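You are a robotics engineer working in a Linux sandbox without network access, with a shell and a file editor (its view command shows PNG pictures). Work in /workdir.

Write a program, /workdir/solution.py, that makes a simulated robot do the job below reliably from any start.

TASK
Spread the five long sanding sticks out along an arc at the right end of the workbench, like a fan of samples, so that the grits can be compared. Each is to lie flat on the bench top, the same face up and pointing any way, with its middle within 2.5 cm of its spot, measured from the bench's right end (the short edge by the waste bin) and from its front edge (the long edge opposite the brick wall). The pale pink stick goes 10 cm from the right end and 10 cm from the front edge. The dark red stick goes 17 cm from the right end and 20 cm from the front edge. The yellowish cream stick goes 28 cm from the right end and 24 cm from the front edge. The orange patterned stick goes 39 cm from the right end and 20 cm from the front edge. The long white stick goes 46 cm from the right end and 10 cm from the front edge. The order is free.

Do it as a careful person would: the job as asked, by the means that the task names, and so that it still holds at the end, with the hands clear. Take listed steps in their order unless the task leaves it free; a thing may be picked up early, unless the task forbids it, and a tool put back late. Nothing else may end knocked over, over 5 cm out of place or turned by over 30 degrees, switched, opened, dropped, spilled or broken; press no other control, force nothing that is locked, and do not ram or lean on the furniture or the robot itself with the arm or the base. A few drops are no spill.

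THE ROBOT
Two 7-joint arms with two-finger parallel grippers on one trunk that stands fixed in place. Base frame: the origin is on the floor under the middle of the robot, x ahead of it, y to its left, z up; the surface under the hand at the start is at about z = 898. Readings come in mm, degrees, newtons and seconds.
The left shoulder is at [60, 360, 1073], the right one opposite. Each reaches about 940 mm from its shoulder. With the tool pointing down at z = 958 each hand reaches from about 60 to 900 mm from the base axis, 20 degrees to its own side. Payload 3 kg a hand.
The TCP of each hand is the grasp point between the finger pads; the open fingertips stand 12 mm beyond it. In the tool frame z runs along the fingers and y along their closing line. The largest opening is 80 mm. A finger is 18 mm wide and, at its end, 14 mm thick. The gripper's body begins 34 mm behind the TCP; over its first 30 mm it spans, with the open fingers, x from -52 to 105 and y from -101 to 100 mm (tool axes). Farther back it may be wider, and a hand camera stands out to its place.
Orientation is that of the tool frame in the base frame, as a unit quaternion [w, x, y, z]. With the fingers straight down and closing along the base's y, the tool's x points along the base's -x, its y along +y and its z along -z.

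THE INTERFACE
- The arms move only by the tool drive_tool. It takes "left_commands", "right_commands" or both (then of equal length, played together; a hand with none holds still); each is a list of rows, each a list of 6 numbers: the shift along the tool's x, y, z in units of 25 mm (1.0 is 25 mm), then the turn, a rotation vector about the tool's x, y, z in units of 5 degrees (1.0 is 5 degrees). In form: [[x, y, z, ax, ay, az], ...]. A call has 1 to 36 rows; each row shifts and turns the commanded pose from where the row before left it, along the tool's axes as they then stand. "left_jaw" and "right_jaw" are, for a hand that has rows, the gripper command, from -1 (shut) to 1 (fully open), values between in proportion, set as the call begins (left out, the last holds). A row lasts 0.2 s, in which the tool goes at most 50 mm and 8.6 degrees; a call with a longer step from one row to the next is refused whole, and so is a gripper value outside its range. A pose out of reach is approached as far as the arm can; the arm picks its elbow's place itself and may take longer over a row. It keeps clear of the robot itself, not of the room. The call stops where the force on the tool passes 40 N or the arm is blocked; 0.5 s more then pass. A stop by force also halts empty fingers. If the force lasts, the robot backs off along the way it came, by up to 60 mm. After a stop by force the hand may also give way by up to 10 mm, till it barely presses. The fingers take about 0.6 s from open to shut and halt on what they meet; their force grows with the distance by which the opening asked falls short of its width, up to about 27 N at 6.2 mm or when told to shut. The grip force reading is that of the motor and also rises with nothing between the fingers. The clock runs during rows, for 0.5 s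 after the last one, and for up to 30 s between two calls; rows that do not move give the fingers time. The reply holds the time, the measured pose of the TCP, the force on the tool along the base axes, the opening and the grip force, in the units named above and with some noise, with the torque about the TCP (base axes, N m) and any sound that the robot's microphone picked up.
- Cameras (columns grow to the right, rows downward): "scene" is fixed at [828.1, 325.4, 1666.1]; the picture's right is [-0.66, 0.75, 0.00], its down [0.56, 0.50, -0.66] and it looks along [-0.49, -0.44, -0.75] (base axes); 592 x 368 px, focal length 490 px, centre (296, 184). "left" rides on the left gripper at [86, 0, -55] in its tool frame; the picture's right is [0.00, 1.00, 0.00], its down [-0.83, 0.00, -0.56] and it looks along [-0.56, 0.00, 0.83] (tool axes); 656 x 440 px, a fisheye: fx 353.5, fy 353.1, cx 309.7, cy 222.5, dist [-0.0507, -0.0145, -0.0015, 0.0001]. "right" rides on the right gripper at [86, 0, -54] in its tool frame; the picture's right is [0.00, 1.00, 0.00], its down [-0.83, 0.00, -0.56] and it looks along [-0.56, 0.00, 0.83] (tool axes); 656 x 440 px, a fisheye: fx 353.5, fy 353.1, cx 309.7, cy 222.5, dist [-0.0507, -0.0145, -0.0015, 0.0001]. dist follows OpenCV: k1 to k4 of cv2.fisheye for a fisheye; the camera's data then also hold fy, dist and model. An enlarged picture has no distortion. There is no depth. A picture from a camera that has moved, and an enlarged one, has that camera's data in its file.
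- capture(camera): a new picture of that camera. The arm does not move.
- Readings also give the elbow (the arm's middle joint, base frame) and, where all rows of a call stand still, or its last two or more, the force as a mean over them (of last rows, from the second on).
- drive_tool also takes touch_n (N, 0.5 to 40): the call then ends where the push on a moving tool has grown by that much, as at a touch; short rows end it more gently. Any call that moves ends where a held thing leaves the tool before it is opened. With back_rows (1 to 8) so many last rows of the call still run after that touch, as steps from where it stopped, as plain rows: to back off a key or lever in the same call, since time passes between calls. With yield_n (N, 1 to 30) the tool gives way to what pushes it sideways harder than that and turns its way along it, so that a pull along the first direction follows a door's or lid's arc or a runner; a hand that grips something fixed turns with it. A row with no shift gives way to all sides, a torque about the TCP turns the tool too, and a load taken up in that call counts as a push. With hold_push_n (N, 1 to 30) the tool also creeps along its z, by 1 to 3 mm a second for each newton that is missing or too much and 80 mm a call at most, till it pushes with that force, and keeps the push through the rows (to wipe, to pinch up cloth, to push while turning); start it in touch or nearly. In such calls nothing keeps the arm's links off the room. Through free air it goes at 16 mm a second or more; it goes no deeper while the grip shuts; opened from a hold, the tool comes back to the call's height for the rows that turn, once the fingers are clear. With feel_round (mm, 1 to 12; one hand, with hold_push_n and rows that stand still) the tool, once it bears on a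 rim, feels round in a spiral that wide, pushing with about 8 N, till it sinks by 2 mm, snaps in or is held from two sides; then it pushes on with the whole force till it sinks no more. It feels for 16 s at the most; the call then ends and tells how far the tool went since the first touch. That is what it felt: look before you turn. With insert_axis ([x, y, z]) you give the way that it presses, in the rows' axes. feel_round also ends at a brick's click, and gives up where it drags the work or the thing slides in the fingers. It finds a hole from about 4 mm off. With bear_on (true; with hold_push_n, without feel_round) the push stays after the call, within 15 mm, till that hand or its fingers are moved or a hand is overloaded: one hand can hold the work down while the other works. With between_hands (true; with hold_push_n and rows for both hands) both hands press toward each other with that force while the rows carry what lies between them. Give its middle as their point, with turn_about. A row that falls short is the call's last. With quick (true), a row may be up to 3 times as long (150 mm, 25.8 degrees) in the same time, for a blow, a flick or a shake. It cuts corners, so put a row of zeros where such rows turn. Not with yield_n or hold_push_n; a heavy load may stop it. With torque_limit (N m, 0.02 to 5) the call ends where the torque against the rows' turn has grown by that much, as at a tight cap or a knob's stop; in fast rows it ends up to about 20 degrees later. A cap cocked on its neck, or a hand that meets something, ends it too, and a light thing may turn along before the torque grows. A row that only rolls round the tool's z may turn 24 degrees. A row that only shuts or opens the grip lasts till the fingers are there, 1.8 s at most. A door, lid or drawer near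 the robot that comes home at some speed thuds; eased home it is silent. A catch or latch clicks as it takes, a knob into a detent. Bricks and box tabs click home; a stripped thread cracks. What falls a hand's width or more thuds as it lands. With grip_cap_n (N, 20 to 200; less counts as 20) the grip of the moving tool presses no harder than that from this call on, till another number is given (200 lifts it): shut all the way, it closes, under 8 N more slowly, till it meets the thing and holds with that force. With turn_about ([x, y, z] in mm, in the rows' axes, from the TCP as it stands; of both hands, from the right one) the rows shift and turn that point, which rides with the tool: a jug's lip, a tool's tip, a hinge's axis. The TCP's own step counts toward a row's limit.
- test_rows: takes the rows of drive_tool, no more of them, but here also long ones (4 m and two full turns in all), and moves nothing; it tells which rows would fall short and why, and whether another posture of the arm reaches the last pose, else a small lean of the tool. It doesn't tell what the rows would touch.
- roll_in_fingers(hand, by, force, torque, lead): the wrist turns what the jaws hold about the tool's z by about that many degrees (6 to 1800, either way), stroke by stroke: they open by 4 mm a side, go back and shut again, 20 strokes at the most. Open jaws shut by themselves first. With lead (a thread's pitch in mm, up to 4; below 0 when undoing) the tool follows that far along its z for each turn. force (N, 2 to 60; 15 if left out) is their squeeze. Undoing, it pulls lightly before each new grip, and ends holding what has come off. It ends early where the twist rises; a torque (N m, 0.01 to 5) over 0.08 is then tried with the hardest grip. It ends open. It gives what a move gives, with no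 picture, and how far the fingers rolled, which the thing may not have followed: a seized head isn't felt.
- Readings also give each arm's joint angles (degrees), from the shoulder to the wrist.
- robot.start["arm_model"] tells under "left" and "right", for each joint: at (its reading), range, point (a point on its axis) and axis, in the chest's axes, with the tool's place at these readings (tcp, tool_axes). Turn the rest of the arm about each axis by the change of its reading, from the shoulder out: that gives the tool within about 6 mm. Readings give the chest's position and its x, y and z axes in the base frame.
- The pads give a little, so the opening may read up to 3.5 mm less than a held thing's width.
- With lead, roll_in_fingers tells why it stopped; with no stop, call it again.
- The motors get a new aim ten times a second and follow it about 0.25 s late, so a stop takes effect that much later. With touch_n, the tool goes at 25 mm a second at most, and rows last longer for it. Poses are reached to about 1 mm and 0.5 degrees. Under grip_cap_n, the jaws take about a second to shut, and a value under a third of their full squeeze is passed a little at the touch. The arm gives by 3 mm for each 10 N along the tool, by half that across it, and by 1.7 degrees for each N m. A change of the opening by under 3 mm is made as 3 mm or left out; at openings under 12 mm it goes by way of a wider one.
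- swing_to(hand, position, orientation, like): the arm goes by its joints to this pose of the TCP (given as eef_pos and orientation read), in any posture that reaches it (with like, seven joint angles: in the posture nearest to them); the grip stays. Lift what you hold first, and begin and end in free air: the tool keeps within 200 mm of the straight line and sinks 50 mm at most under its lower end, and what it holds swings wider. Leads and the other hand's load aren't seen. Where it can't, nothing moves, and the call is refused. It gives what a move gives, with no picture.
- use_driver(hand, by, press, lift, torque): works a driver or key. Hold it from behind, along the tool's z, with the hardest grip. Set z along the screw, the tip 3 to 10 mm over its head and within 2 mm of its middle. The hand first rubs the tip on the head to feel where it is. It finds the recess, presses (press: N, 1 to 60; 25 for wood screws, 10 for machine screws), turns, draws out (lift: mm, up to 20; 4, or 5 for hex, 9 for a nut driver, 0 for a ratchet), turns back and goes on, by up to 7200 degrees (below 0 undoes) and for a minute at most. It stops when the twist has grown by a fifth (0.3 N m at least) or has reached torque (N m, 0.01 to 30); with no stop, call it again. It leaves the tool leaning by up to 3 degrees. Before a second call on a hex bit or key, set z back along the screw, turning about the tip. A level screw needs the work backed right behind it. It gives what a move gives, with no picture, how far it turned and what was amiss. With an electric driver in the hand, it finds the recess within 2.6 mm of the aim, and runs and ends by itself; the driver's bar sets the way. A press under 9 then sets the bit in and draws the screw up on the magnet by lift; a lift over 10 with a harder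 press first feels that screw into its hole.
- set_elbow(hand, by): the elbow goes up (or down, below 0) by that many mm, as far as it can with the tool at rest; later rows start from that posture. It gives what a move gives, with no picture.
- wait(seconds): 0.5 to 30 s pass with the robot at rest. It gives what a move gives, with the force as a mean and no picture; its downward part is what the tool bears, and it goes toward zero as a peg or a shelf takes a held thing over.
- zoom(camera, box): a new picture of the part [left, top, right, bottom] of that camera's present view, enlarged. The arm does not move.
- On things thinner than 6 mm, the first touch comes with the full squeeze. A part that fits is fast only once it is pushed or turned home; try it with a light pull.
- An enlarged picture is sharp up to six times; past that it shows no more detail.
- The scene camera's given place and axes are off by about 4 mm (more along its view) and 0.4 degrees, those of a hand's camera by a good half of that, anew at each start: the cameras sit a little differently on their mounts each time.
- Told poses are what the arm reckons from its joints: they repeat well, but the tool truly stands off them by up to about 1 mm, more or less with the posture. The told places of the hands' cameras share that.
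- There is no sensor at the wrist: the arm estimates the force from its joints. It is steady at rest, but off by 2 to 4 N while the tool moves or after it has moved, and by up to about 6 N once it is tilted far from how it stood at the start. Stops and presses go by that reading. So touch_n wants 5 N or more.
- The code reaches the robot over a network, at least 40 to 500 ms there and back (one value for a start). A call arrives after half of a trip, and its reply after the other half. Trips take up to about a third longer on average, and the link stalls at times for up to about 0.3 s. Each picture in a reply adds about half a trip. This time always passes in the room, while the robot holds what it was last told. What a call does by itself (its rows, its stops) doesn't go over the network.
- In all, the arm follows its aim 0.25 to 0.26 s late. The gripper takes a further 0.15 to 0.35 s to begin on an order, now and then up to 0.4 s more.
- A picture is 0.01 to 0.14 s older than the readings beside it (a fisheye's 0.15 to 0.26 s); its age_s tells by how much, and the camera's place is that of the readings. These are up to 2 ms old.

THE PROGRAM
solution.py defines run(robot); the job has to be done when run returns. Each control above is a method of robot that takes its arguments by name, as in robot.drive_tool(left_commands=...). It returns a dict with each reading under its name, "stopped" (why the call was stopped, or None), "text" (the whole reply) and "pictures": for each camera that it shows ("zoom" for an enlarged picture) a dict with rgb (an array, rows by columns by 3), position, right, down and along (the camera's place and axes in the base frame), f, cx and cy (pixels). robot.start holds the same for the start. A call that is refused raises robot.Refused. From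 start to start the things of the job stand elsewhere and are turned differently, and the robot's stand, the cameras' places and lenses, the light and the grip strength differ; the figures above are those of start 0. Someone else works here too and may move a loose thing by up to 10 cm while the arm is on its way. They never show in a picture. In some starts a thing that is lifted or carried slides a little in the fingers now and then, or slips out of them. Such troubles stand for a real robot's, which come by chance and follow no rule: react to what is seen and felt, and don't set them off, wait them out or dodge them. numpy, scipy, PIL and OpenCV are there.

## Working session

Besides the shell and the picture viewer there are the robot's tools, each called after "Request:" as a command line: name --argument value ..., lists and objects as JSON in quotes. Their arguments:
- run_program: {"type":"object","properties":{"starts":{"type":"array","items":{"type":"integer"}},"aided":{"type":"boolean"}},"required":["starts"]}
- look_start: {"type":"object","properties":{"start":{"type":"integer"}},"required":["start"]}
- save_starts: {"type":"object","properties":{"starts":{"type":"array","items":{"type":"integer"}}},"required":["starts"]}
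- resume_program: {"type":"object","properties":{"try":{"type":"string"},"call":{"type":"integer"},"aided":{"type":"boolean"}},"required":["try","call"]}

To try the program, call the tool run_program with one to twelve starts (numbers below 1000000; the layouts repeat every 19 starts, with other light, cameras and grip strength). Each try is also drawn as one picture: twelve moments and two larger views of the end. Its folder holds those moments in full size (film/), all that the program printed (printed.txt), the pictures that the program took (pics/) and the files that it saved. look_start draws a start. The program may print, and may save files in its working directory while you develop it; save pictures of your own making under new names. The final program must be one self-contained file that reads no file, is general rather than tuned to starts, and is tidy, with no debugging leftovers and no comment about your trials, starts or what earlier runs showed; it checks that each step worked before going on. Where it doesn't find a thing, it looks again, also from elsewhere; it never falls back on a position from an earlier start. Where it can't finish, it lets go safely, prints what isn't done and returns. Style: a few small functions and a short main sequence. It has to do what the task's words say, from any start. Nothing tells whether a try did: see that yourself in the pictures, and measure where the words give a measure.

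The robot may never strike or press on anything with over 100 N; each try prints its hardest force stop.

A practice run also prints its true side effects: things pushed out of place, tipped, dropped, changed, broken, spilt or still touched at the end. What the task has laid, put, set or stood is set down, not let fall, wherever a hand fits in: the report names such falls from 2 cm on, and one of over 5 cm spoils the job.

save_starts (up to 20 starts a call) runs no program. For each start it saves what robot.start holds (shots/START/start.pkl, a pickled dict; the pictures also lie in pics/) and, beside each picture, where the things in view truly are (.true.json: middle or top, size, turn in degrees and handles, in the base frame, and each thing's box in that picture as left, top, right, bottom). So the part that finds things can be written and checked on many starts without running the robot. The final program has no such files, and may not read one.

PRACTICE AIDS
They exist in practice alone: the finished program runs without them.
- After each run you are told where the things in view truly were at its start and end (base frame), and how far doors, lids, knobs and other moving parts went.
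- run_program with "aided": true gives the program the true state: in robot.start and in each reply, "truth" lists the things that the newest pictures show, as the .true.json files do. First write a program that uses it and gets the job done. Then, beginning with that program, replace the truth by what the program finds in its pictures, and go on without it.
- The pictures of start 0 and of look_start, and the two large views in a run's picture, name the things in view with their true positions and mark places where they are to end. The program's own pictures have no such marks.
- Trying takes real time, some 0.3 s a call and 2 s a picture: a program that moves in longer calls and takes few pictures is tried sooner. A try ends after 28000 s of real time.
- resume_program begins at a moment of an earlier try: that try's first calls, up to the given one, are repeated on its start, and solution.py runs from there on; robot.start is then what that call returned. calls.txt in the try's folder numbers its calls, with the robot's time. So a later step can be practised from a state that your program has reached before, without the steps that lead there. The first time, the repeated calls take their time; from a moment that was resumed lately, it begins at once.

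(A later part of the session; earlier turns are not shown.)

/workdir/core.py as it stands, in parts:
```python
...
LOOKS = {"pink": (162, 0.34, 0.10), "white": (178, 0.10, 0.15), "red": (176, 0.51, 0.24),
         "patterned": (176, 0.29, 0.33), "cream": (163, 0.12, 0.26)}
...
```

```bash
cd /workdir; cat > margins.py <<'E'
import sys,re,glob,itertools,numpy as np, core as S
L=np.array(list(S.LOOKS.values())); names=list(S.LOOKS)
allf={n:[] for n in names}
for f in sorted(sum([glob.glob(a+'/log.txt') for a in sys.argv[1:]],[])):
    t=open(f).read(); ms=[];cs=[];short=0
    for l in t.split('\n'):
        if l.startswith('survey'):
            d={m[0]:[float(x) for x in m[1:]] for m in re.findall(r'(\w+)\(\S+ \S+ a\S+ L(\S+) W(\S+) c(\S+) (\S+)\)',l)}
            if len(d)<5: short+=1; continue
            for n in d: allf[n].append(d[n])
            F=np.array([[d[n][0],*d[n][2:]] for n in names])
            C=(((F[None]-L[:,None])/S.LOOK_SPREAD)**2).sum(2)
            tot=sorted(C[range(5),p].sum() for p in itertools.permutations(range(5)))
            ms.append(tot[1]-tot[0]); cs.append(np.diag(C).max())
    z=[float(l.split()[4])-910 for l in t.split('\n') if 'force on the tool changed' in l]
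    print(f.split('/')[1],'id margin %.1f worst cost %.1f short %d'%(min(ms),max(cs),short),'touch %.1f..%.1f'%(min(z),max(z)),'order',''.join(x[:2]+' ' for x in re.findall(r'== move (\w+)',t)),''.join(re.findall(r"hand \('(.)",t)),'grips',[(int(a),round(float(b),1)) for a,b in re.findall(r'offset=(-?\d+),.*margin=(?:np.float64\()?([\d.]+)',t) if a!='0' or float(b)<6],'views',t.count('  seen'))
    for l in t.split('\n'):
        if 'FAILED' in l or 'UNREACHED' in l: print('     ',l[:260])
np.set_printoptions(precision=2,suppress=True)
for n in names: a=np.array(allf[n]); print(n,a.mean(0),a.std(0),a.min(0),a.max(0))
E
python3 margins.py 'runs/006*'; ls runs/006_start11/pics | grep png | tr '\n' ' '; sed -n 1,60p runs/006_start11/log.txt | cut -c1-250 | grep -A14 'move wh'
```

```text
006_start11 id margin 15.5 worst cost 4.6 short 0 touch -0.5..-0.2 order pi wh re cr pa  rrrrr grips [(-25, 6.4)] views 19
006_start12 id margin 10.0 worst cost 12.3 short 0 touch 0.0..0.4 order pi wh pa cr re re  rrrrrr grips [] views 23
      == FAILED red stopped in row 16 (right hand): the held thing left the tool; the commanded pose is now the measured one
006_start14 id margin 15.5 worst cost 3.9 short 0 touch -0.2..0.0 order pi cr re wh pa  rrrrr grips [(0, 4.0)] views 21
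006_start16 id margin 14.9 worst cost 7.6 short 0 touch -0.2..0.3 order pi wh pa cr re  rrrrr grips [(0, 6.0)] views 19
006_start3 id margin 15.5 worst cost 5.4 short 0 touch -0.5..1.5 order pi wh pa cr re  rrrrr grips [] views 19
006_start4 id margin 17.0 worst cost 5.7 short 0 touch -0.5..-0.1 order pi wh pa cr re  rllrr grips [] views 19
pink [164.81  20.34   0.35   0.12] [0.98 0.35 0.02 0.02] [163.    20.     0.31   0.09] [167.    21.     0.39   0.15]
white [180.32  20.12   0.03   0.07] [1.3  0.54 0.03 0.04] [178.  19.   0.   0.] [183.    22.     0.11   0.15]
red [178.54  19.18   0.48   0.19] [1.   0.65 0.03 0.02] [176.    18.     0.45   0.16] [180.    21.     0.53   0.23]
patterned [177.86  22.41   0.21   0.3 ] [1.26 0.52 0.05 0.03] [175.    22.     0.09   0.26] [180.    23.5    0.28   0.36]
cream [165.14  19.39   0.09   0.22] [1.07 0.51 0.02 0.02] [162.    18.     0.06   0.18] [167.    20.     0.13   0.25]
000_left.png 000_right.png 000_scene.png 004_right.png 006_right.png 009_right.png 012_right.png 014_right.png 018_right.png 035_right.png 037_right.png 041_right.png 058_right.png 060_right.png 064_right.png 080_right.png 083_right.png 086_right.png 101_right.png 103_right.png 106_right.png 109_right.png 124_right.png 126_right.png 128_right.png == move white
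  hand ('right', np.float64(90.2046277839753))
    t66.4 right 604.3 -47.0 1048.6 90.2 -0.2 F [1.7, -2.6, 1.6] o 79.6 0.1  
  seen (660.5 -23.5 a90.0 L178 W22.0 c0.28 0.35) (604.6 -26.5 a89.8 L181 W19.5 c0.11 0.15)
    t69.5 right 605.0 -26.4 939.8 90.1 -0.1 F [-0.5, -0.2, 1.1] o 35.6 0.2  
    t71.2 right 605.0 -26.8 916.7 89.7 -0.1 F [1.0, -0.9, 2.2] o 35.6 0.1  
    t74.8 right 605.3 -26.3 909.6 89.7 -0.1 F [0.8, -0.5, 2.1] o 35.6 0.0 stopped in row 13 (right hand): the force on the tool changed by as much as was asked; the 
    t76.9 right 605.4 -26.3 909.6 89.7 -0.1 F [0.7, -0.5, 2.4] o 17.8 35.4  
    t78.7 right 604.8 -26.3 921.2 89.7 0.3 F [1.6, -1.9, 1.0] o 17.8 35.4  
  picked Grip(offset=0, opening=np.float64(35.5), margin=8)
    t83.4 right 314.9 158.1 923.4 74.9 -0.3 F [3.1, -0.6, 1.1] o 17.8 34.5  
    t84.9 right 314.8 158.1 915.1 74.3 -0.4 F [3.5, 0.4, -0.3] o 17.8 35.1  
    t88.2 right 315.1 158.7 909.6 74.3 0.1 F [2.9, -0.6, 0.1] o 17.8 35.5 stopped in row 12 (right hand): the force on the tool changed by as much as was asked; the 
    t90.5 right 315.1 158.7 909.6 74.3 0.1 F [2.9, -0.5, -0.5] o 29.8 0.0  
    t92.3 right 315.3 158.2 939.7 73.9 -0.1 F [1.5, -0.5, -0.3] o 29.8 0.1  
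```

```bash
cd /workdir && cat core.py && cat devtail.py && ls runs
```

```text
"""Fan five sanding sticks out along an arc at the right end of a workbench.

Lengths are in mm and angles in degrees, in the robot's base frame.
"""
from collections import Counter, namedtuple

import cv2
import numpy as np
from scipy.ndimage import gaussian_filter, gaussian_filter1d
from scipy.optimize import linear_sum_assignment
from scipy.spatial.transform import Rotation

# Spots and the hub of the fan, as (from the front edge, from the right end).
SPOTS = {"pink": (100, 100), "white": (100, 460), "red": (200, 170),
         "patterned": (200, 390), "cream": (240, 280)}
HUB = (50, 280)
# How each stick looks: length, log(red / green), log(green / blue).
LOOKS = {"pink": (162, 0.34, 0.10), "white": (178, 0.10, 0.15), "red": (176, 0.51, 0.24),
         "patterned": (176, 0.29, 0.33), "cream": (163, 0.12, 0.26)}
LOOK_SPREAD = (7, 0.06, 0.06)
THICKNESS = 3
TOLERANCE = 12

BENCH_Z = 898
TOUCH_Z = BENCH_Z + 12      # TCP height with the fingertips on the bench
CARRY_LIFT = 12
LOOK_Z = BENCH_Z + 150
FINGER_ROW = 298            # the fingers hide a hand camera's picture below this row
SHOULDER = {"left": (60, 360), "right": (60, -360)}
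WRIST_MIDDLE = {"left": -45, "right": 45}
PARKED = {"left": (400, 450, 1180), "right": (400, -480, 1180)}

Frame = namedtuple("Frame", "origin angle")
Stick = namedtuple("Stick", "middle angle length width colour")
Grip = namedtuple("Grip", "offset opening margin")


class StepFailed(Exception):
    pass


# ---------------------------------------------------------------- geometry

def heading(angle):
    return np.array([np.cos(np.radians(angle)), np.sin(np.radians(angle))])


def bearing(vector):
    return np.degrees(np.arctan2(vector[1], vector[0]))


def nearest_turn(angle, near, period=180):
    return near + (angle - near + period / 2) % period - period / 2


def grid(origin, angle, along, across):
    """Points of a rectangle in the plane, indexed [along, across]."""
    return (origin + np.reshape(along, (-1, 1, 1)) * heading(angle)
            + np.reshape(across, (1, -1, 1)) * heading(angle + 90))


def local(points, origin, angle):
    return (points - origin) @ heading(angle), (points - origin) @ heading(angle + 90)


def gap(points, sticks):
    """Least distance from the points to any of the sticks."""
    least = np.inf
    for stick in sticks:
        along, across = np.abs(local(points, stick.middle, stick.angle))
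        least = min(least, np.hypot(np.maximum(along - stick.length / 2, 0),
                                    np.maximum(across - stick.width / 2, 0)).min())
    return least


def outline(stick):
    return grid(stick.middle, stick.angle, np.linspace(-0.5, 0.5, 31) * stick.length,
                np.linspace(-0.5, 0.5, 3) * stick.width)


# ------------------------------------------------------------------ vision

def sample(picture, points, z=BENCH_Z + THICKNESS):
    """A fisheye picture's colours at points of a level plane, and which are in clear view."""
    ray = np.dstack([points, np.full(points.shape[:2], z)]) - picture["position"]
    x, y, depth = (ray @ picture[axis] for axis in ("right", "down", "along"))
    radius = np.hypot(x, y) + 1e-9
    off_axis = np.arctan2(radius, depth)
    scale = off_axis * np.polyval([*picture["dist"][::-1], 1], off_axis ** 2) / radius
    u = np.float32(picture["cx"] + picture["f"] * x * scale)
    v = np.float32(picture["cy"] + picture["fy"] * y * scale)
    rgb = np.float32(picture["rgb"]) + 8
    seen = (u > 1) & (u < rgb.shape[1] - 2) & (v > 1) & (v < FINGER_ROW) & (off_axis < 0.98)
    return cv2.remap(rgb, u, v, cv2.INTER_LINEAR, borderMode=cv2.BORDER_REPLICATE), seen


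def corner_scores(pictures, points):
    """How well each point does as the bench's front right corner.

    Only edges at the height of the bench top stay in place from view to view.
    """
    views = [sample(picture, points, BENCH_Z) for picture in pictures]
    score = 1
    for order, run in (((1, 0), (401, 1)), ((0, 1), (1, 251))):
        steps = [np.where(seen, np.abs(gaussian_filter(np.log(rgb.mean(2)), 2, order)), np.nan)
                 for rgb, seen in views]
        shared = np.where(np.isfinite(steps).sum(0) > 1, np.fmin.reduce(steps), 0)
        score = score * cv2.blur(np.tanh(shared / 0.025), run, anchor=(0, 0),
                                 borderType=cv2.BORDER_CONSTANT)
    return score


def bench_in(pictures):
    best, bench = 0.3, None
    for angle in range(-10, 11):
        points = grid(0, angle, np.arange(150, 740), np.arange(-520, 360))
        score = corner_scores(pictures, points)[:330]
        if score.max() > best:
            best = score.max()
            bench = Frame(points[np.unravel_index(score.argmax(), score.shape)], angle)
    return bench


def bright_band(profile, positions, narrowest, widest):
    """Middle and width of the band that a profile rises into and falls out of."""
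    rise = gaussian_filter1d(profile, 1.5, order=1)
    span = positions[None, :] - positions[:, None]
    score = np.minimum(rise[:, None], -rise) + 0.3 * (rise[:, None] - rise)
    score[(span < narrowest) | (span > widest)] = -np.inf
    first, last = np.unravel_index(score.argmax(), score.shape)
    return (positions[first] + positions[last]) / 2, span[first, last]


def fit_stick(picture, middle, angle):
    """Settle a rough guess on the sides and the ends of a stick."""
    across, along = np.arange(-18, 18.1, 0.5), np.arange(-108, 108.1, 0.5)
    for _ in range(2):
        red = sample(picture, grid(middle, angle, np.arange(-69.5, 70), across))[0][..., 0]
        (rear, width), (front, _) = (bright_band(half.mean(0), across, 15, 24)
                                     for half in np.split(red, 2))
        middle = middle + (rear + front) / 2 * heading(angle + 90)
        angle = angle + np.degrees((front - rear) / 70)
        red = sample(picture, grid(middle, angle, along, np.arange(-3, 4)))[0][..., 0]
        shift, length = bright_band(red.mean(1), along, 155, 185)
        middle = middle + shift * heading(angle)
    face = np.log(sample(picture, grid(middle, angle, np.arange(-70, 71), np.arange(-5, 6)))[0])
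    return Stick(middle, angle, length, width, np.median(-np.diff(face), axis=(0, 1)))


def stands_out(picture, stick):
    """Whether darker bench borders a stick at one side and one end at least."""
    def level(along, across):
        return np.median(sample(picture, grid(stick.middle, stick.angle, along, across))[0][..., 0])

    along, across = np.arange(-70, 71, 2), np.arange(-5, 6)
    end, side = stick.length / 2, stick.width / 2
    return (any(level(along, way * (side - 4)) > 1.4 * level(along, way * (side + 4)) for way in (-1, 1))
            and any(level(way * (end - 6), across) > 1.4 * level(way * (end + 5), across) for way in (-1, 1)))


def stick_template(angle):
    along, across = np.abs(local(grid(0, 0, *[np.arange(-100, 101, 2)] * 2), 0, angle))
    face = (along < 78) & (across < 7)
    sides = (along < 78) & (across > 12) & (across < 19)
    ends = (along > 91) & (along < 99) & (across < 7)
    return np.float32(face / face.sum() - 0.6 * sides / sides.sum() - 0.15 * ends / ends.sum())


def sticks_in(picture, bench):
    """The stick-shaped things that a picture shows whole on the bench."""
    points = grid(*bench, np.arange(-80, 740, 2), np.arange(-80, 680, 2))
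    rgb, seen = sample(picture, points)
    level = gaussian_filter(np.log(rgb[..., 0]), 0.6)
    ground = cv2.morphologyEx(level, cv2.MORPH_OPEN, np.ones((35, 35)))
    bright = np.clip((level - ground - 0.3) / 0.2, 0, 1) * seen
    angles = np.arange(0, 180, 3)
    fit = np.array([cv2.filter2D(bright, -1, stick_template(angle)) for angle in angles])
    front, end = local(points, *bench)
    fit *= (front > 0) & (end > 0) & (end < 570)
    sticks, unclaimed = [], bright.copy()
    while fit.max() > 0.45:
        k, i, j = np.unravel_index(fit.argmax(), fit.shape)
        fit[np.abs(nearest_turn(angles - angles[k], 0)) < 10,
            max(i - 4, 0):i + 5, max(j - 4, 0):j + 5] = 0
        along, across = np.abs(local(points, points[i, j], bench.angle + angles[k]))
        face = (along < 74) & (across < 5)
        if bright[face].mean() < 0.85 or unclaimed[face].mean() < 0.55:
            continue
        stick = fit_stick(picture, points[i, j], bench.angle + angles[k])
        if min(local(stick.middle, *bench)) < 4 or not stands_out(picture, stick):
            continue
        along, across = np.abs(local(points, stick.middle, stick.angle))
        unclaimed[(along < stick.length / 2) & (across < stick.width / 2 + 1)] = 0
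        if seen[(along < stick.length / 2 + 8) & (across < 18)].all():
            sticks.append(stick)
    return sticks


def same_place(one, other):
    return (np.linalg.norm(one.middle - other.middle) < 14
            and abs(nearest_turn(one.angle - other.angle, 0)) < 8)


def name_sticks(sticks):
    """Tell the sticks apart by length and colour; a colour cast shifts them all alike."""
    looks = np.reshape([(stick.length, *stick.colour) for stick in sticks], (1, -1, 3))
    cost = (((looks - np.array(list(LOOKS.values()))[:, None]) / LOOK_SPREAD) ** 2).sum(2)
    return {list(LOOKS)[row]: sticks[column]
            for row, column in zip(*linear_sum_assignment(cost)) if cost[row, column] < 25}


# ------------------------------------------------------------------ motion

def attitude(yaw, tilt):
    """Fingers down; the camera looks toward yaw, and more steeply down with tilt."""
    return Rotation.from_euler("ZY", [yaw, 180 + tilt], degrees=True)


def easy_yaw(hand, point):
    """The yaw that leaves the wrist in the middle of its range."""
    return bearing(np.subtract(point[:2], SHOULDER[hand])) + WRIST_MIDDLE[hand]


class Arms:
    """Moves the hands through poses (x, y, z, yaw, tilt) and keeps the latest readings."""

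    def __init__(self, robot):
        self.robot, self.readings = robot, robot.start

    def rotation(self, hand):
        return Rotation.from_quat(np.roll(self.readings[f"{hand}_orientation"], -1))

    def pose(self, hand):
        place = self.readings[f"{hand}_eef_pos"]
        x_axis, y_axis, _ = self.rotation(hand).as_matrix().T
        yaw = nearest_turn(bearing(y_axis) - 90, easy_yaw(hand, place), 360)
        return np.array([*place, yaw, np.degrees(np.arcsin(x_axis[2]))])

    def opening(self, hand):
        return self.readings[f"{hand}_opening"]

    def rows(self, hand, poses, step):
        here, turned, rows = self.pose(hand), self.rotation(hand), []
        for pose in np.array(poses, float):
            way = pose - here
            count = int(max(np.linalg.norm(way[:3]) / step, np.linalg.norm(way[3:]) / 7)) + 1
            for between in np.linspace(here, pose, count + 1)[1:]:
                aim = attitude(*between[3:])
                rows.append([*turned.inv().apply(way[:3] / count) / 25,
                             *(turned.inv() * aim).as_rotvec(degrees=True) / 5])
                turned = aim
            here = pose
        return np.array(rows).tolist()

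    def reaches(self, hand, poses):
        reply = self.robot.test_rows(**{f"{hand}_commands": self.rows(hand, poses, 150)})
        return reply["text"].startswith("every row is in reach")

    def drive(self, hand, rows, opening=None, **options):
        if opening is not None:
            options[f"{hand}_jaw"] = float(np.clip(opening / 40 - 1, -1, 1))
        for first in range(0, len(rows), 36):
            self.readings = self.robot.drive_tool(
                **{f"{hand}_commands": rows[first:first + 36]}, **options)
            if self.readings["stopped"]:
                return False
        return True

    def move(self, hand, *poses, step=35, opening=None):
        rows = self.rows(hand, poses, step) + [[0] * 6]
        if not self.drive(hand, rows, opening):
            raise StepFailed(self.readings["stopped"])
        if np.abs(self.pose(hand) - poses[-1]).max() > 6:
            raise StepFailed(f"the {hand} hand fell short of its pose")

    def travel(self, hand, pose):
        """Go to a pose in free air with open fingers, rising clear of the bench first."""
        here = self.pose(hand)
        here[2] = max(here[2], LOOK_Z)
        self.move(hand, here, pose, opening=80)

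    def take_turn(self, hand):
        """Put the other hand out of the way of this one."""
        other = "left" if hand == "right" else "right"
        if np.linalg.norm(self.pose(other)[:3] - PARKED[other]) > 20:
            self.travel(other, (*PARKED[other], 0, 0))

    def set_fingers(self, hand, opening):
        self.drive(hand, [[0] * 6] * 4, opening)

    def touch_down(self, hand):
        """Lower the hand gently until it meets something; return the height of that."""
        pose = self.pose(hand)
        pose[2] = TOUCH_Z - 5
        if self.drive(hand, self.rows(hand, [pose], 0.8), touch_n=6):
            raise StepFailed("the bench was not felt")
        return self.pose(hand)[2] - TOUCH_Z

    def picture(self, hand):
        return self.robot.capture(camera=hand)["pictures"][hand]

    def view_from(self, pose):
        self.take_turn("right")
        self.travel("right", pose)
        return self.picture("right")


# ----------------------------------------------------------------- looking

def find_bench(arms):
    for x, y in ((0, 0), (40, -50), (-30, 50)):
        poses = ((450 + x, y - 30, 1160, 0, 32), (380 + x, y - 190, 1200, 0, 32),
                 (520 + x, y - 150, 1180, 0, 32))
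        bench = bench_in([arms.view_from(pose) for pose in poses])
        if bench:
            return bench
    return None


def survey(arms, bench):
    """Look the bench over, from more and more places until all five sticks are seen."""
    seen, named = [], {}
    for front, end, z, tilt in ((200, 220, 1190, 22), (380, 170, 1160, 2), (300, 60, 1170, 5),
                                (300, 330, 1150, 5), (130, 250, 1150, 25), (420, 200, 1100, 0)):
        picture = arms.view_from((*grid(*bench, front, end)[0, 0], z, bench.angle, tilt))
        fresh = sticks_in(picture, bench)
        seen = [old for old in seen if not any(same_place(old, new) for new in fresh)] + fresh
        named = name_sticks(seen)
        if len(named) == len(SPOTS):
            break
    return named


# ---------------------------------------------------------------- planning

def best_grip(stick, others):
    """Where along a stick, and how far open, the fingers best fit down beside it."""
    grips = []
    for offset in range(-65, 66, 5):
        for slack in (8, 6, 4, 3):
            inner = stick.width / 2 + slack
            across = np.outer([-1, 1], inner + np.array([0, 7, 14])).ravel()
            fingers = grid(stick.middle, stick.angle, offset + np.array([-11, 0, 11]), across)
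            grips.append(Grip(offset, 2 * inner, min(slack, gap(fingers, others))))
    return max(grips, key=lambda grip: min(grip.margin, 6) + grip.opening / 100 - abs(grip.offset) / 50)


def fanned(name, stick, bench):
    """The stick as it is to lie: on its spot, pointing away from the hub."""
    angle = bench.angle + bearing(np.subtract(SPOTS[name], HUB))
    return stick._replace(middle=grid(*bench, *SPOTS[name])[0, 0], angle=nearest_turn(angle, stick.angle))


def others_than(name, sticks):
    return [stick for other, stick in sticks.items() if other != name]


def is_done(name, sticks, bench):
    if name not in sticks:
        return False
    stick = sticks[name]
    return (np.linalg.norm(stick.middle - fanned(name, stick, bench).middle) < TOLERANCE
            and gap(outline(stick), others_than(name, sticks)) > 0)


def difficulty(name, sticks, bench):
    """Best moved next is a stick with a free spot, room for the fingers and a clear way."""
    stick, others = sticks[name], others_than(name, sticks)
    goal = fanned(name, stick, bench)
    way = [stick._replace(middle=stick.middle + t * (goal.middle - stick.middle),
                          angle=stick.angle + t * (goal.angle - stick.angle))
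           for t in np.linspace(0.05, 1, 20)]
    crossing = np.mean([gap(outline(between), others) == 0 for between in way])
    return (100 * (gap(outline(goal), others) < 8) + 5 * max(6 - best_grip(stick, others).margin, 0)
            + 10 * crossing + 0.5 * list(SPOTS).index(name))


def look_pose(stick, yaw):
    return (*stick.middle - 20 * heading(yaw), LOOK_Z, yaw, 0)


def choose_hand(arms, stick, goal):
    """The hand and its yaw for which both the stick and its spot are in easy reach."""
    turn, ways = goal.angle - stick.angle, []
    for hand in SHOULDER:
        stretch = max(abs(np.linalg.norm(s.middle - SHOULDER[hand]) - 520) for s in (stick, goal))
        easy = easy_yaw(hand, stick.middle)
        for yaw in nearest_turn(stick.angle, easy) + np.array([-180, 0, 180]):
            twist = max(abs(yaw - easy), abs(yaw + turn - easy_yaw(hand, goal.middle)))
            if twist < 155:
                ways.append((max(stretch, 200) + 0.1 * twist + 20 * (hand == "left"), hand, yaw))
    for _, hand, yaw in sorted(ways):
        arms.take_turn(hand)
        if arms.reaches(hand, [look_pose(stick, yaw), (*stick.middle, TOUCH_Z, yaw, 0),
                               (*goal.middle, TOUCH_Z, yaw + turn, 0)]):
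            return hand, yaw
    raise StepFailed("neither hand reaches it")


# ---------------------------------------------------------------- handling

def pick_up(arms, hand, yaw, stick, others, bench):
    """Look again from close by and pinch the stick by its long edges; return it and the grip."""
    arms.travel(hand, look_pose(stick, yaw))
    near = sticks_in(arms.picture(hand), bench)
    match = [s for s in near if same_place(s, stick)]
    if not match:
        raise StepFailed("it is no longer where it was seen")
    stick = match[0]._replace(angle=nearest_turn(match[0].angle, yaw))
    others = [o for o in others if not any(same_place(o, s) for s in near)]
    grip = best_grip(stick, others + [s for s in near if s is not match[0]])
    point = stick.middle + grip.offset * heading(stick.angle)
    arms.move(hand, (*point, TOUCH_Z + 30, stick.angle, 0), opening=grip.opening)
    arms.move(hand, (*point, TOUCH_Z + 6, stick.angle, 0), step=10)
    if arms.touch_down(hand) > 2:
        raise StepFailed("a finger came down on something")
    arms.set_fingers(hand, 0)
    arms.move(hand, arms.pose(hand) + (0, 0, CARRY_LIFT, 0, 0), step=5)
    if abs(arms.opening(hand) - stick.width) > 6:
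        raise StepFailed("it is not in the fingers")
    return stick, grip


def lay_down(arms, hand, stick, grip, goal):
    """Carry the stick just above the bench and set it down before letting go."""
    yaw = nearest_turn(goal.angle, stick.angle + (goal.angle - stick.angle))
    point = goal.middle + grip.offset * heading(yaw)
    arms.move(hand, (*point, TOUCH_Z + CARRY_LIFT, yaw, 0), step=20)
    arms.move(hand, (*point, TOUCH_Z + 5, yaw, 0), step=5)
    arms.touch_down(hand)
    let_go(arms, hand)


def let_go(arms, hand):
    arms.set_fingers(hand, min(arms.opening(hand) + 12, 80))
    arms.move(hand, arms.pose(hand) + (0, 0, 30, 0, 0), step=10)


def move_stick(arms, name, sticks, bench):
    stick = sticks[name]
    goal = fanned(name, stick, bench)
    hand, yaw = choose_hand(arms, stick, goal)
    goal = goal._replace(angle=yaw + goal.angle - stick.angle)
    try:
        stick, grip = pick_up(arms, hand, yaw, stick, others_than(name, sticks), bench)
        lay_down(arms, hand, stick, grip, goal)
    except StepFailed:
        let_go(arms, hand)
        raise


def run(robot):
    arms = Arms(robot)
    bench = find_bench(arms)
    tries = Counter()
    while True:
        sticks = survey(arms, bench)
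        todo = [name for name in sticks if not is_done(name, sticks, bench) and tries[name] < 7]
        if not todo:
            break
        name = min(todo, key=lambda name: difficulty(name, sticks, bench))
        tries[name] += 1
        try:
            move_stick(arms, name, sticks, bench)
        except StepFailed as reason:
            print(f"{name} stick: {reason}")


# ---- development logging
import builtins as _b, pickle as _pk
_log = open('log.txt', 'w')
def _L(*a):
    _b.print(*a, file=_log, flush=True)
def _fmt(s): return '(%.1f %.1f a%.1f L%.0f W%.1f c%.2f %.2f)' % (*s.middle, s.angle, s.length, s.width, *s.colour)
_pics = []
_drive = Arms.drive
def _d(self, hand, rows, opening=None, **o):
    ok = _drive(self, hand, rows, opening, **o); r = self.readings
    _L('    t%.1f' % r['t'], hand, ' '.join('%.1f' % v for v in self.pose(hand)), 'F', r[hand+'_force'], 'o', r[hand+'_opening'], r[hand+'_gripper_force'], (r['stopped'] or '')[:90], [k + ':' + str(v) for k, v in r.items() if 'sound' in k or 'hear' in k] or '')
    return ok
Arms.drive = _d
_reach = Arms.reaches
def _r(self, hand, poses):
    ok = _reach(self, hand, poses)
    if not ok: _L('  UNREACHED', hand, np.round(poses).tolist(), self.robot.test_rows(**{f"{hand}_commands": self.rows(hand, poses, 150)})['text'][:300])
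    return ok
Arms.reaches = _r
def _wrap(name, show):
    f = globals()[name]
    def g(*a, **k):
        out = f(*a, **k); show(out, *a); return out
    globals()[name] = g
_wrap('find_bench', lambda o, *a: _L('bench', o))
_wrap('sticks_in', lambda o, *a: _L('  seen', *map(_fmt, o)))
_wrap('survey', lambda o, *a: _L('survey', *[n + _fmt(s) for n, s in o.items()]))
_wrap('choose_hand', lambda o, *a: _L('  hand', o))
_wrap('pick_up', lambda o, *a: _L('  picked', o[1]))
_ms = move_stick
def move_stick(arms, name, *a, **k):
    _L('== move', name)
    try:
        return _ms(arms, name, *a, **k)
    except StepFailed as e:
        _L('== FAILED', name, e); raise
002_start0
003_start0
003_start1
003_start2
003_start3
003_start4
003_start5
003_start6
003_start7
003_start8
003_start9
004_start10
004_start11
004_start12
004_start13
004_start14
004_start15
004_start16
004_start17
004_start18
005_start0
006_start11
006_start12
006_start14
006_start16
006_start3
006_start4
```

```bash
cd /workdir && ls runs/006_start12 runs/006_start12/film runs/006_start12/pics | head -80; cat tools.py; cat margins.py; cat t2.py
```

```text
runs/006_start12:
calls.txt
film
film.png
log.txt
pics
printed.txt
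solution.py

runs/006_start12/film:
00_0s.png
01_24s.png
02_37s.png
03_58s.png
04_74s.png
05_94s.png
06_109s.png
07_131s.png
08_148s.png
09_180s.png
10_208s.png
11_240s.png

runs/006_start12/pics:
000_left.json
000_left.png
000_right.json
000_right.png
000_scene.json
000_scene.png
003_right.json
003_right.png
006_right.json
006_right.png
008_right.json
008_right.png
011_right.json
011_right.png
013_right.json
013_right.png
017_right.json
017_right.png
033_right.json
033_right.png
035_right.json
035_right.png
039_right.json
039_right.png
055_right.json
055_right.png
057_right.json
057_right.png
061_right.json
061_right.png
076_right.json
076_right.png
079_right.json
079_right.png
082_right.json
082_right.png
098_right.json
098_right.png
100_right.json
100_right.png
102_right.json
102_right.png
106_right.json
106_right.png
118_right.json
118_right.png
120_right.json
120_right.png
122_right.json
122_right.png
126_right.json
126_right.png
140_right.json
140_right.png
142_right.json
142_right.png
import pickle, json, numpy as np, cv2
def load(s): return pickle.load(open(f'shots/{s}/start.pkl','rb'))
def truth(s):
    T={}
    for c in ('scene','left','right'):
        for t in json.load(open(f'shots/{s}/pics/000_{c}.true.json'))['things']: T[t['name']]=t
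    return T
import glob
def survey(s): return pickle.load(open(glob.glob(f'runs/00[34]_start{s}/shots.pkl')[0],'rb'))
def project(pic,P):
    d=P-pic['position']; x,y,z=d@pic['right'],d@pic['down'],d@pic['along']
    if 'dist' not in pic: return pic['cx']+pic['f']*x/z,pic['cy']+pic['f']*y/z
    r=np.hypot(x,y)+1e-9; t=np.arctan2(r,z); k=pic['dist']
    s=t*(1+k[0]*t**2+k[1]*t**4+k[2]*t**6+k[3]*t**8)/r
    return pic['cx']+pic['f']*x*s,pic['cy']+pic['fy']*y*s
def top(pic,z=898,x0=100,x1=900,y0=-500,y1=300):
    X,Y=np.mgrid[x0:x1,y0:y1]
    u,v=project(pic,np.dstack([X,Y,np.full(X.shape,z)]).astype(float))
    return cv2.remap(pic['rgb'],u.astype('f'),v.astype('f'),cv2.INTER_LINEAR)
def corner(s):
    c=truth(s)['workbench']['centre']; return c[0]-467.5,c[1]-1200
import sys,re,glob,itertools,numpy as np, core as S
L=np.array(list(S.LOOKS.values())); names=list(S.LOOKS)
allf={n:[] for n in names}
for f in sorted(sum([glob.glob(a+'/log.txt') for a in sys.argv[1:]],[])):
    t=open(f).read(); ms=[];cs=[];short=0
    for l in t.split('\n'):
        if l.startswith('survey'):
            d={m[0]:[float(x) for x in m[1:]] for m in re.findall(r'(\w+)\(\S+ \S+ a\S+ L(\S+) W(\S+) c(\S+) (\S+)\)',l)}
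            if len(d)<5: short+=1; continue
            for n in d: allf[n].append(d[n])
            F=np.array([[d[n][0],*d[n][2:]] for n in names])
            C=(((F[None]-L[:,None])/S.LOOK_SPREAD)**2).sum(2)
            tot=sorted(C[range(5),p].sum() for p in itertools.permutations(range(5)))
            ms.append(tot[1]-tot[0]); cs.append(np.diag(C).max())
    z=[float(l.split()[4])-910 for l in t.split('\n') if 'force on the tool changed' in l]
    print(f.split('/')[1],'id margin %.1f worst cost %.1f short %d'%(min(ms),max(cs),short),'touch %.1f..%.1f'%(min(z),max(z)),'order',''.join(x[:2]+' ' for x in re.findall(r'== move (\w+)',t)),''.join(re.findall(r"hand \('(.)",t)),'grips',[(int(a),round(float(b),1)) for a,b in re.findall(r'offset=(-?\d+),.*margin=(?:np.float64\()?([\d.]+)',t) if a!='0' or float(b)<6],'views',t.count('  seen'))
    for l in t.split('\n'):
        if 'FAILED' in l or 'UNREACHED' in l: print('     ',l[:260])
np.set_printoptions(precision=2,suppress=True)
for n in names: a=np.array(allf[n]); print(n,a.mean(0),a.std(0),a.min(0),a.max(0))
from tools import *
import core as S,time
names=list(S.SPOTS)
F={n:[] for n in names}; E=[]
for s in range(19):
    T=truth(s); b=S.bench_in(survey(s)[:3]); E.append([*(b.origin-corner(s)),b.angle])
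    for k,p in enumerate(survey(s)[:4]+[load(s)['pictures']['right']]):
        t=time.time()
        for st in S.sticks_in(p,b):
            e={n:st.middle-T[n+' sanding stick']['centre'][:2] for n in names}
            n=min(e,key=lambda n:np.linalg.norm(e[n]))
            if np.linalg.norm(e[n])>9: print('BAD',s,k,n,e[n].round(),(st.middle-b.origin).round(),round(st.angle),st.length,st.width)
            else: F[n].append([s,k,*e[n],st.angle-90,st.length,st.width,*st.colour])
print(time.time()-t)
np.set_printoptions(precision=2,suppress=True,linewidth=150)
print(np.array(E).T)
for n in names:
    a=np.array(F[n])[:,2:]; print(n,len(a),a.mean(0),a.std(0)); print('   ',a.min(0),a.max(0))
```

View /workdir/runs/006_start12/film.png

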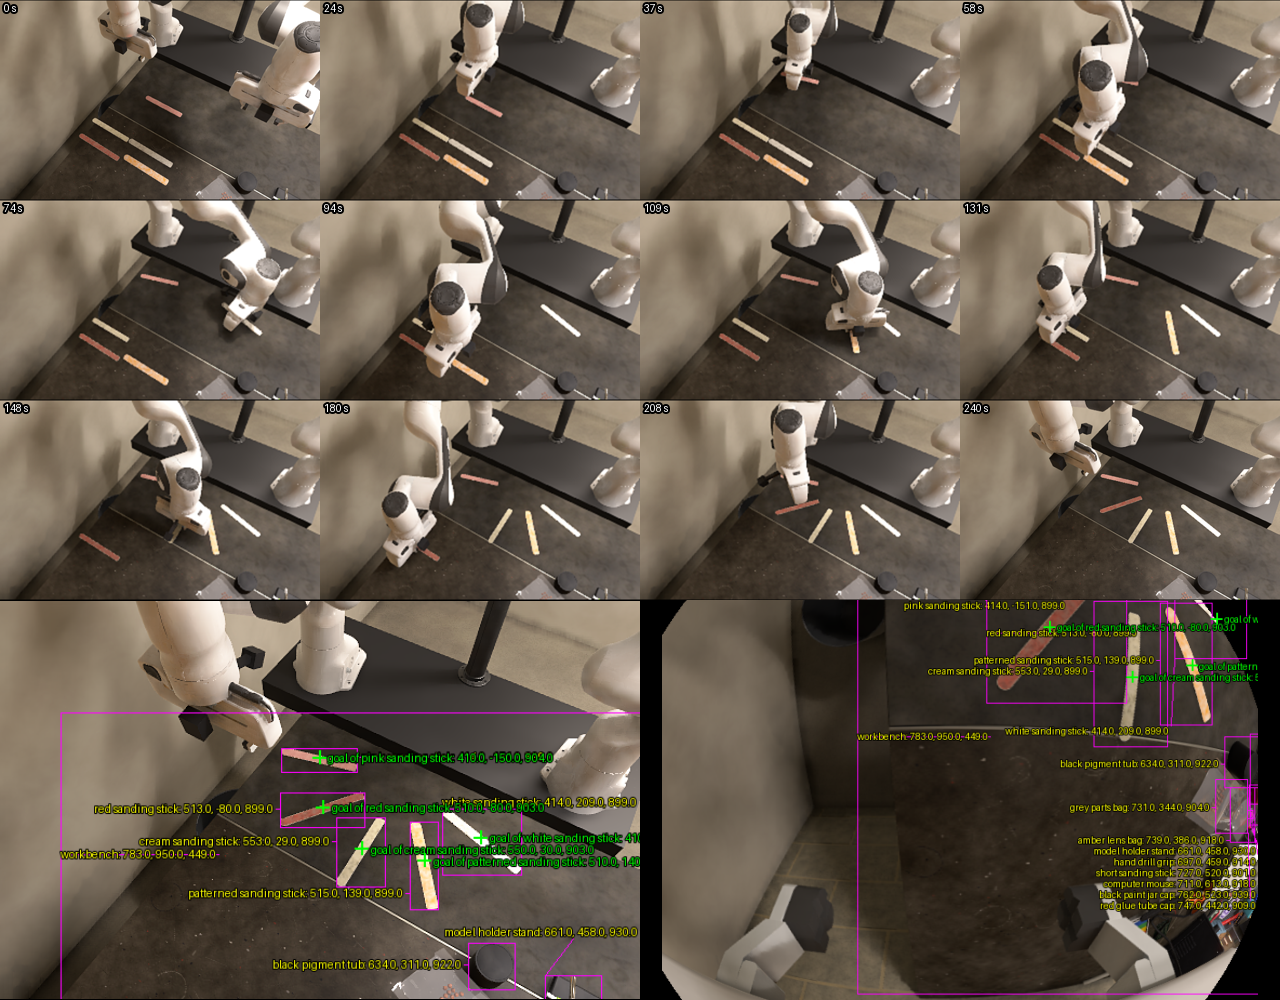

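```bash
cd /workdir && python margins.py 'runs/006*' | cut -c1-220; grep -h "force on the tool changed" runs/006*/log.txt | awk '{print $2,$3,$4,$5,$6, $9,$10,$11,$13}' | sort -k4 -n | awk 'NR<5||NR>54'; sed -n 1,32p runs/006_start3/log.txt | cut -c1-200
```

```text
006_start11 id margin 15.5 worst cost 4.6 short 0 touch -0.5..-0.2 order pi wh re cr pa  rrrrr grips [(-25, 6.4)] views 19
006_start12 id margin 10.0 worst cost 12.3 short 0 touch 0.0..0.4 order pi wh pa cr re re  rrrrrr grips [] views 23
      == FAILED red stopped in row 16 (right hand): the held thing left the tool; the commanded pose is now the measured one
006_start14 id margin 15.5 worst cost 3.9 short 0 touch -0.2..0.0 order pi cr re wh pa  rrrrr grips [(0, 4.0)] views 21
006_start16 id margin 14.9 worst cost 7.6 short 0 touch -0.2..0.3 order pi wh pa cr re  rrrrr grips [(0, 6.0)] views 19
006_start3 id margin 15.5 worst cost 5.4 short 0 touch -0.5..1.5 order pi wh pa cr re  rrrrr grips [] views 19
006_start4 id margin 17.0 worst cost 5.7 short 0 touch -0.5..-0.1 order pi wh pa cr re  rllrr grips [] views 19
pink [164.81  20.34   0.35   0.12] [0.98 0.35 0.02 0.02] [163.    20.     0.31   0.09] [167.    21.     0.39   0.15]
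white [180.32  20.12   0.03   0.07] [1.3  0.54 0.03 0.04] [178.  19.   0.   0.] [183.    22.     0.11   0.15]
red [178.54  19.18   0.48   0.19] [1.   0.65 0.03 0.02] [176.    18.     0.45   0.16] [180.    21.     0.53   0.23]
patterned [177.86  22.41   0.21   0.3 ] [1.26 0.52 0.05 0.03] [175.    22.     0.09   0.26] [180.    23.5    0.28   0.36]
cream [165.14  19.39   0.09   0.22] [1.07 0.51 0.02 0.02] [162.    18.     0.06   0.18] [167.    20.     0.13   0.25]
right 507.5 -70.4 909.5 -0.5 [0.2, -1.3, 0.1] 16.9
right 659.9 -238.9 909.5 89.6 [1.0, -2.1, 0.6] 34.4
right 760.5 -163.3 909.5 89.6 [0.3, 1.5, 0.2] 33.6
right 315.1 158.7 909.6 74.3 [2.9, -0.6, 0.1] 17.8
right 780.9 -178.8 910.2 90.2 [-0.3, 0.3, 0.9] 34.6
right 414.7 -151.1 910.3 105.8 [-0.4, -1.2, 2.1] 18.0
right 513.8 138.8 910.3 36.2 [-0.1, -1.0, 0.5] 20.2
right 554.1 29.4 910.3 180.2 [-0.5, 0.2, 1.4] 16.9
right 642.3 -168.3 910.3 89.8 [0.7, -0.8, -0.2] 34.9
right 414.1 208.6 910.4 74.5 [-1.3, -0.5, 1.3] 18.0
right 367.1 -250.1 911.5 105.7 [-0.7, 0.7, -1.4] 17.9
    t3.2 left 399.4 451.3 1180.0 -0.0 -0.1 F [-0.3, -3.6, 0.2] o 79.9 0.1  
    t6.4 right 449.6 -30.0 1159.6 -0.0 32.0 F [1.0, 0.8, -0.2] o 79.9 0.1  
    t8.8 right 380.2 -191.0 1201.2 -0.3 31.9 F [0.4, 1.0, -0.4] o 79.9 0.1  
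    t11.2 right 520.7 -148.5 1179.6 0.5 32.3 F [1.3, 0.1, -0.8] o 79.9 0.1  
bench Frame(origin=array([ 267., -350.]), angle=0)
    t16.7 right 466.1 -129.9 1189.4 -0.1 21.9 F [0.2, 0.1, -1.4] o 79.9 0.0  
  seen (304.8 -129.0 a89.6 L163 W20.5 c0.32 0.10)
    t19.8 right 648.4 -180.1 1160.2 0.0 1.9 F [0.8, 0.3, -1.4] o 79.9 0.0  
  seen (660.0 -252.5 a90.0 L164 W20.0 c0.09 0.23) (644.2 -53.0 a89.6 L178 W20.0 c0.06 0.12) (721.8 -267.5 a89.6 L177 W19.5 c0.49 0.20) (731.4 -92.3 a89.8 L176 W23.0 c0.24 0.31)
survey pink(304.8 -129.0 a89.6 L163 W20.5 c0.32 0.10) white(644.2 -53.0 a89.6 L178 W20.0 c0.06 0.12) red(721.8 -267.5 a89.6 L177 W19.5 c0.49 0.20) patterned(731.4 -92.3 a89.8 L176 W23.0 c0.24 0.31) cr
== move pink
  hand ('right', np.float64(89.5907444320494))
    t24.8 right 304.4 -149.1 1047.9 89.6 -0.2 F [0.0, 1.1, 0.3] o 79.9 0.1  
  seen (303.3 -127.3 a89.6 L163 W20.0 c0.33 0.11)
    t27.3 right 302.7 -127.0 939.7 89.4 -0.1 F [0.9, 1.3, -0.1] o 35.7 0.0  
    t28.7 right 303.7 -127.3 916.1 89.9 0.2 F [0.6, 0.2, 0.3] o 35.7 0.0  
    t31.6 right 303.3 -127.3 909.8 89.9 0.2 F [0.9, -0.5, 0.0] o 35.7 0.0 stopped in row 11 (right hand): the force on the tool changed by as much as was asked; the 
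    t33.5 right 303.4 -127.3 909.8 89.9 0.2 F [0.9, -0.4, 0.0] o 17.9 31.3  
    t34.9 right 303.4 -127.7 922.1 89.9 0.2 F [1.5, 0.4, 0.1] o 17.9 31.4  
  picked Grip(offset=0, opening=np.float64(36.0), margin=8)
    t37.1 right 366.8 -249.9 921.7 105.2 -0.1 F [-0.9, 0.8, -1.8] o 17.9 31.1  
    t38.3 right 366.8 -249.7 915.1 105.7 0.1 F [-0.6, 1.3, -1.6] o 17.9 31.1  
    t40.6 right 367.1 -250.1 911.5 105.7 0.3 F [-0.7, 0.7, -1.4] o 17.9 31.2 stopped in row 8 (right hand): the force on the tool changed by as much as was asked; the  
    t42.5 right 367.1 -250.1 911.5 105.7 0.3 F [-0.6, 0.7, -1.4] o 30.0 0.0  
    t44.1 right 366.9 -250.2 941.3 105.7 0.3 F [-0.7, -0.2, -0.8] o 30.0 0.0  
    t48.9 right 467.2 -130.5 1190.4 0.0 22.3 F [1.4, 0.9, -0.3] o 79.7 0.1  
  seen (367.9 -252.3 a105.4 L164 W20.5 c0.34 0.12)
    t52.0 right 647.2 -179.5 1160.4 -0.0 1.9 F [0.4, -1.0, -1.0] o 79.7 0.0  
  seen (659.4 -252.2 a89.8 L164 W20.0 c0.09 0.23) (643.6 -53.0 a89.4 L178 W20.0 c0.07 0.12) (720.8 -267.5 a89.6 L176 W19.5 c0.48 0.20) (730.9 -92.0 a89.8 L175 W23.0 c0.24 0.31)
survey pink(367.9 -252.3 a105.4 L164 W20.5 c0.34 0.12) white(643.6 -53.0 a89.4 L178 W20.0 c0.07 0.12) red(720.8 -267.5 a89.6 L176 W19.5 c0.48 0.20) patterned(730.9 -92.0 a89.8 L175 W23.0 c0.24 0.31) c
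== move white
  hand ('right', np.float64(89.38611664807411))
```

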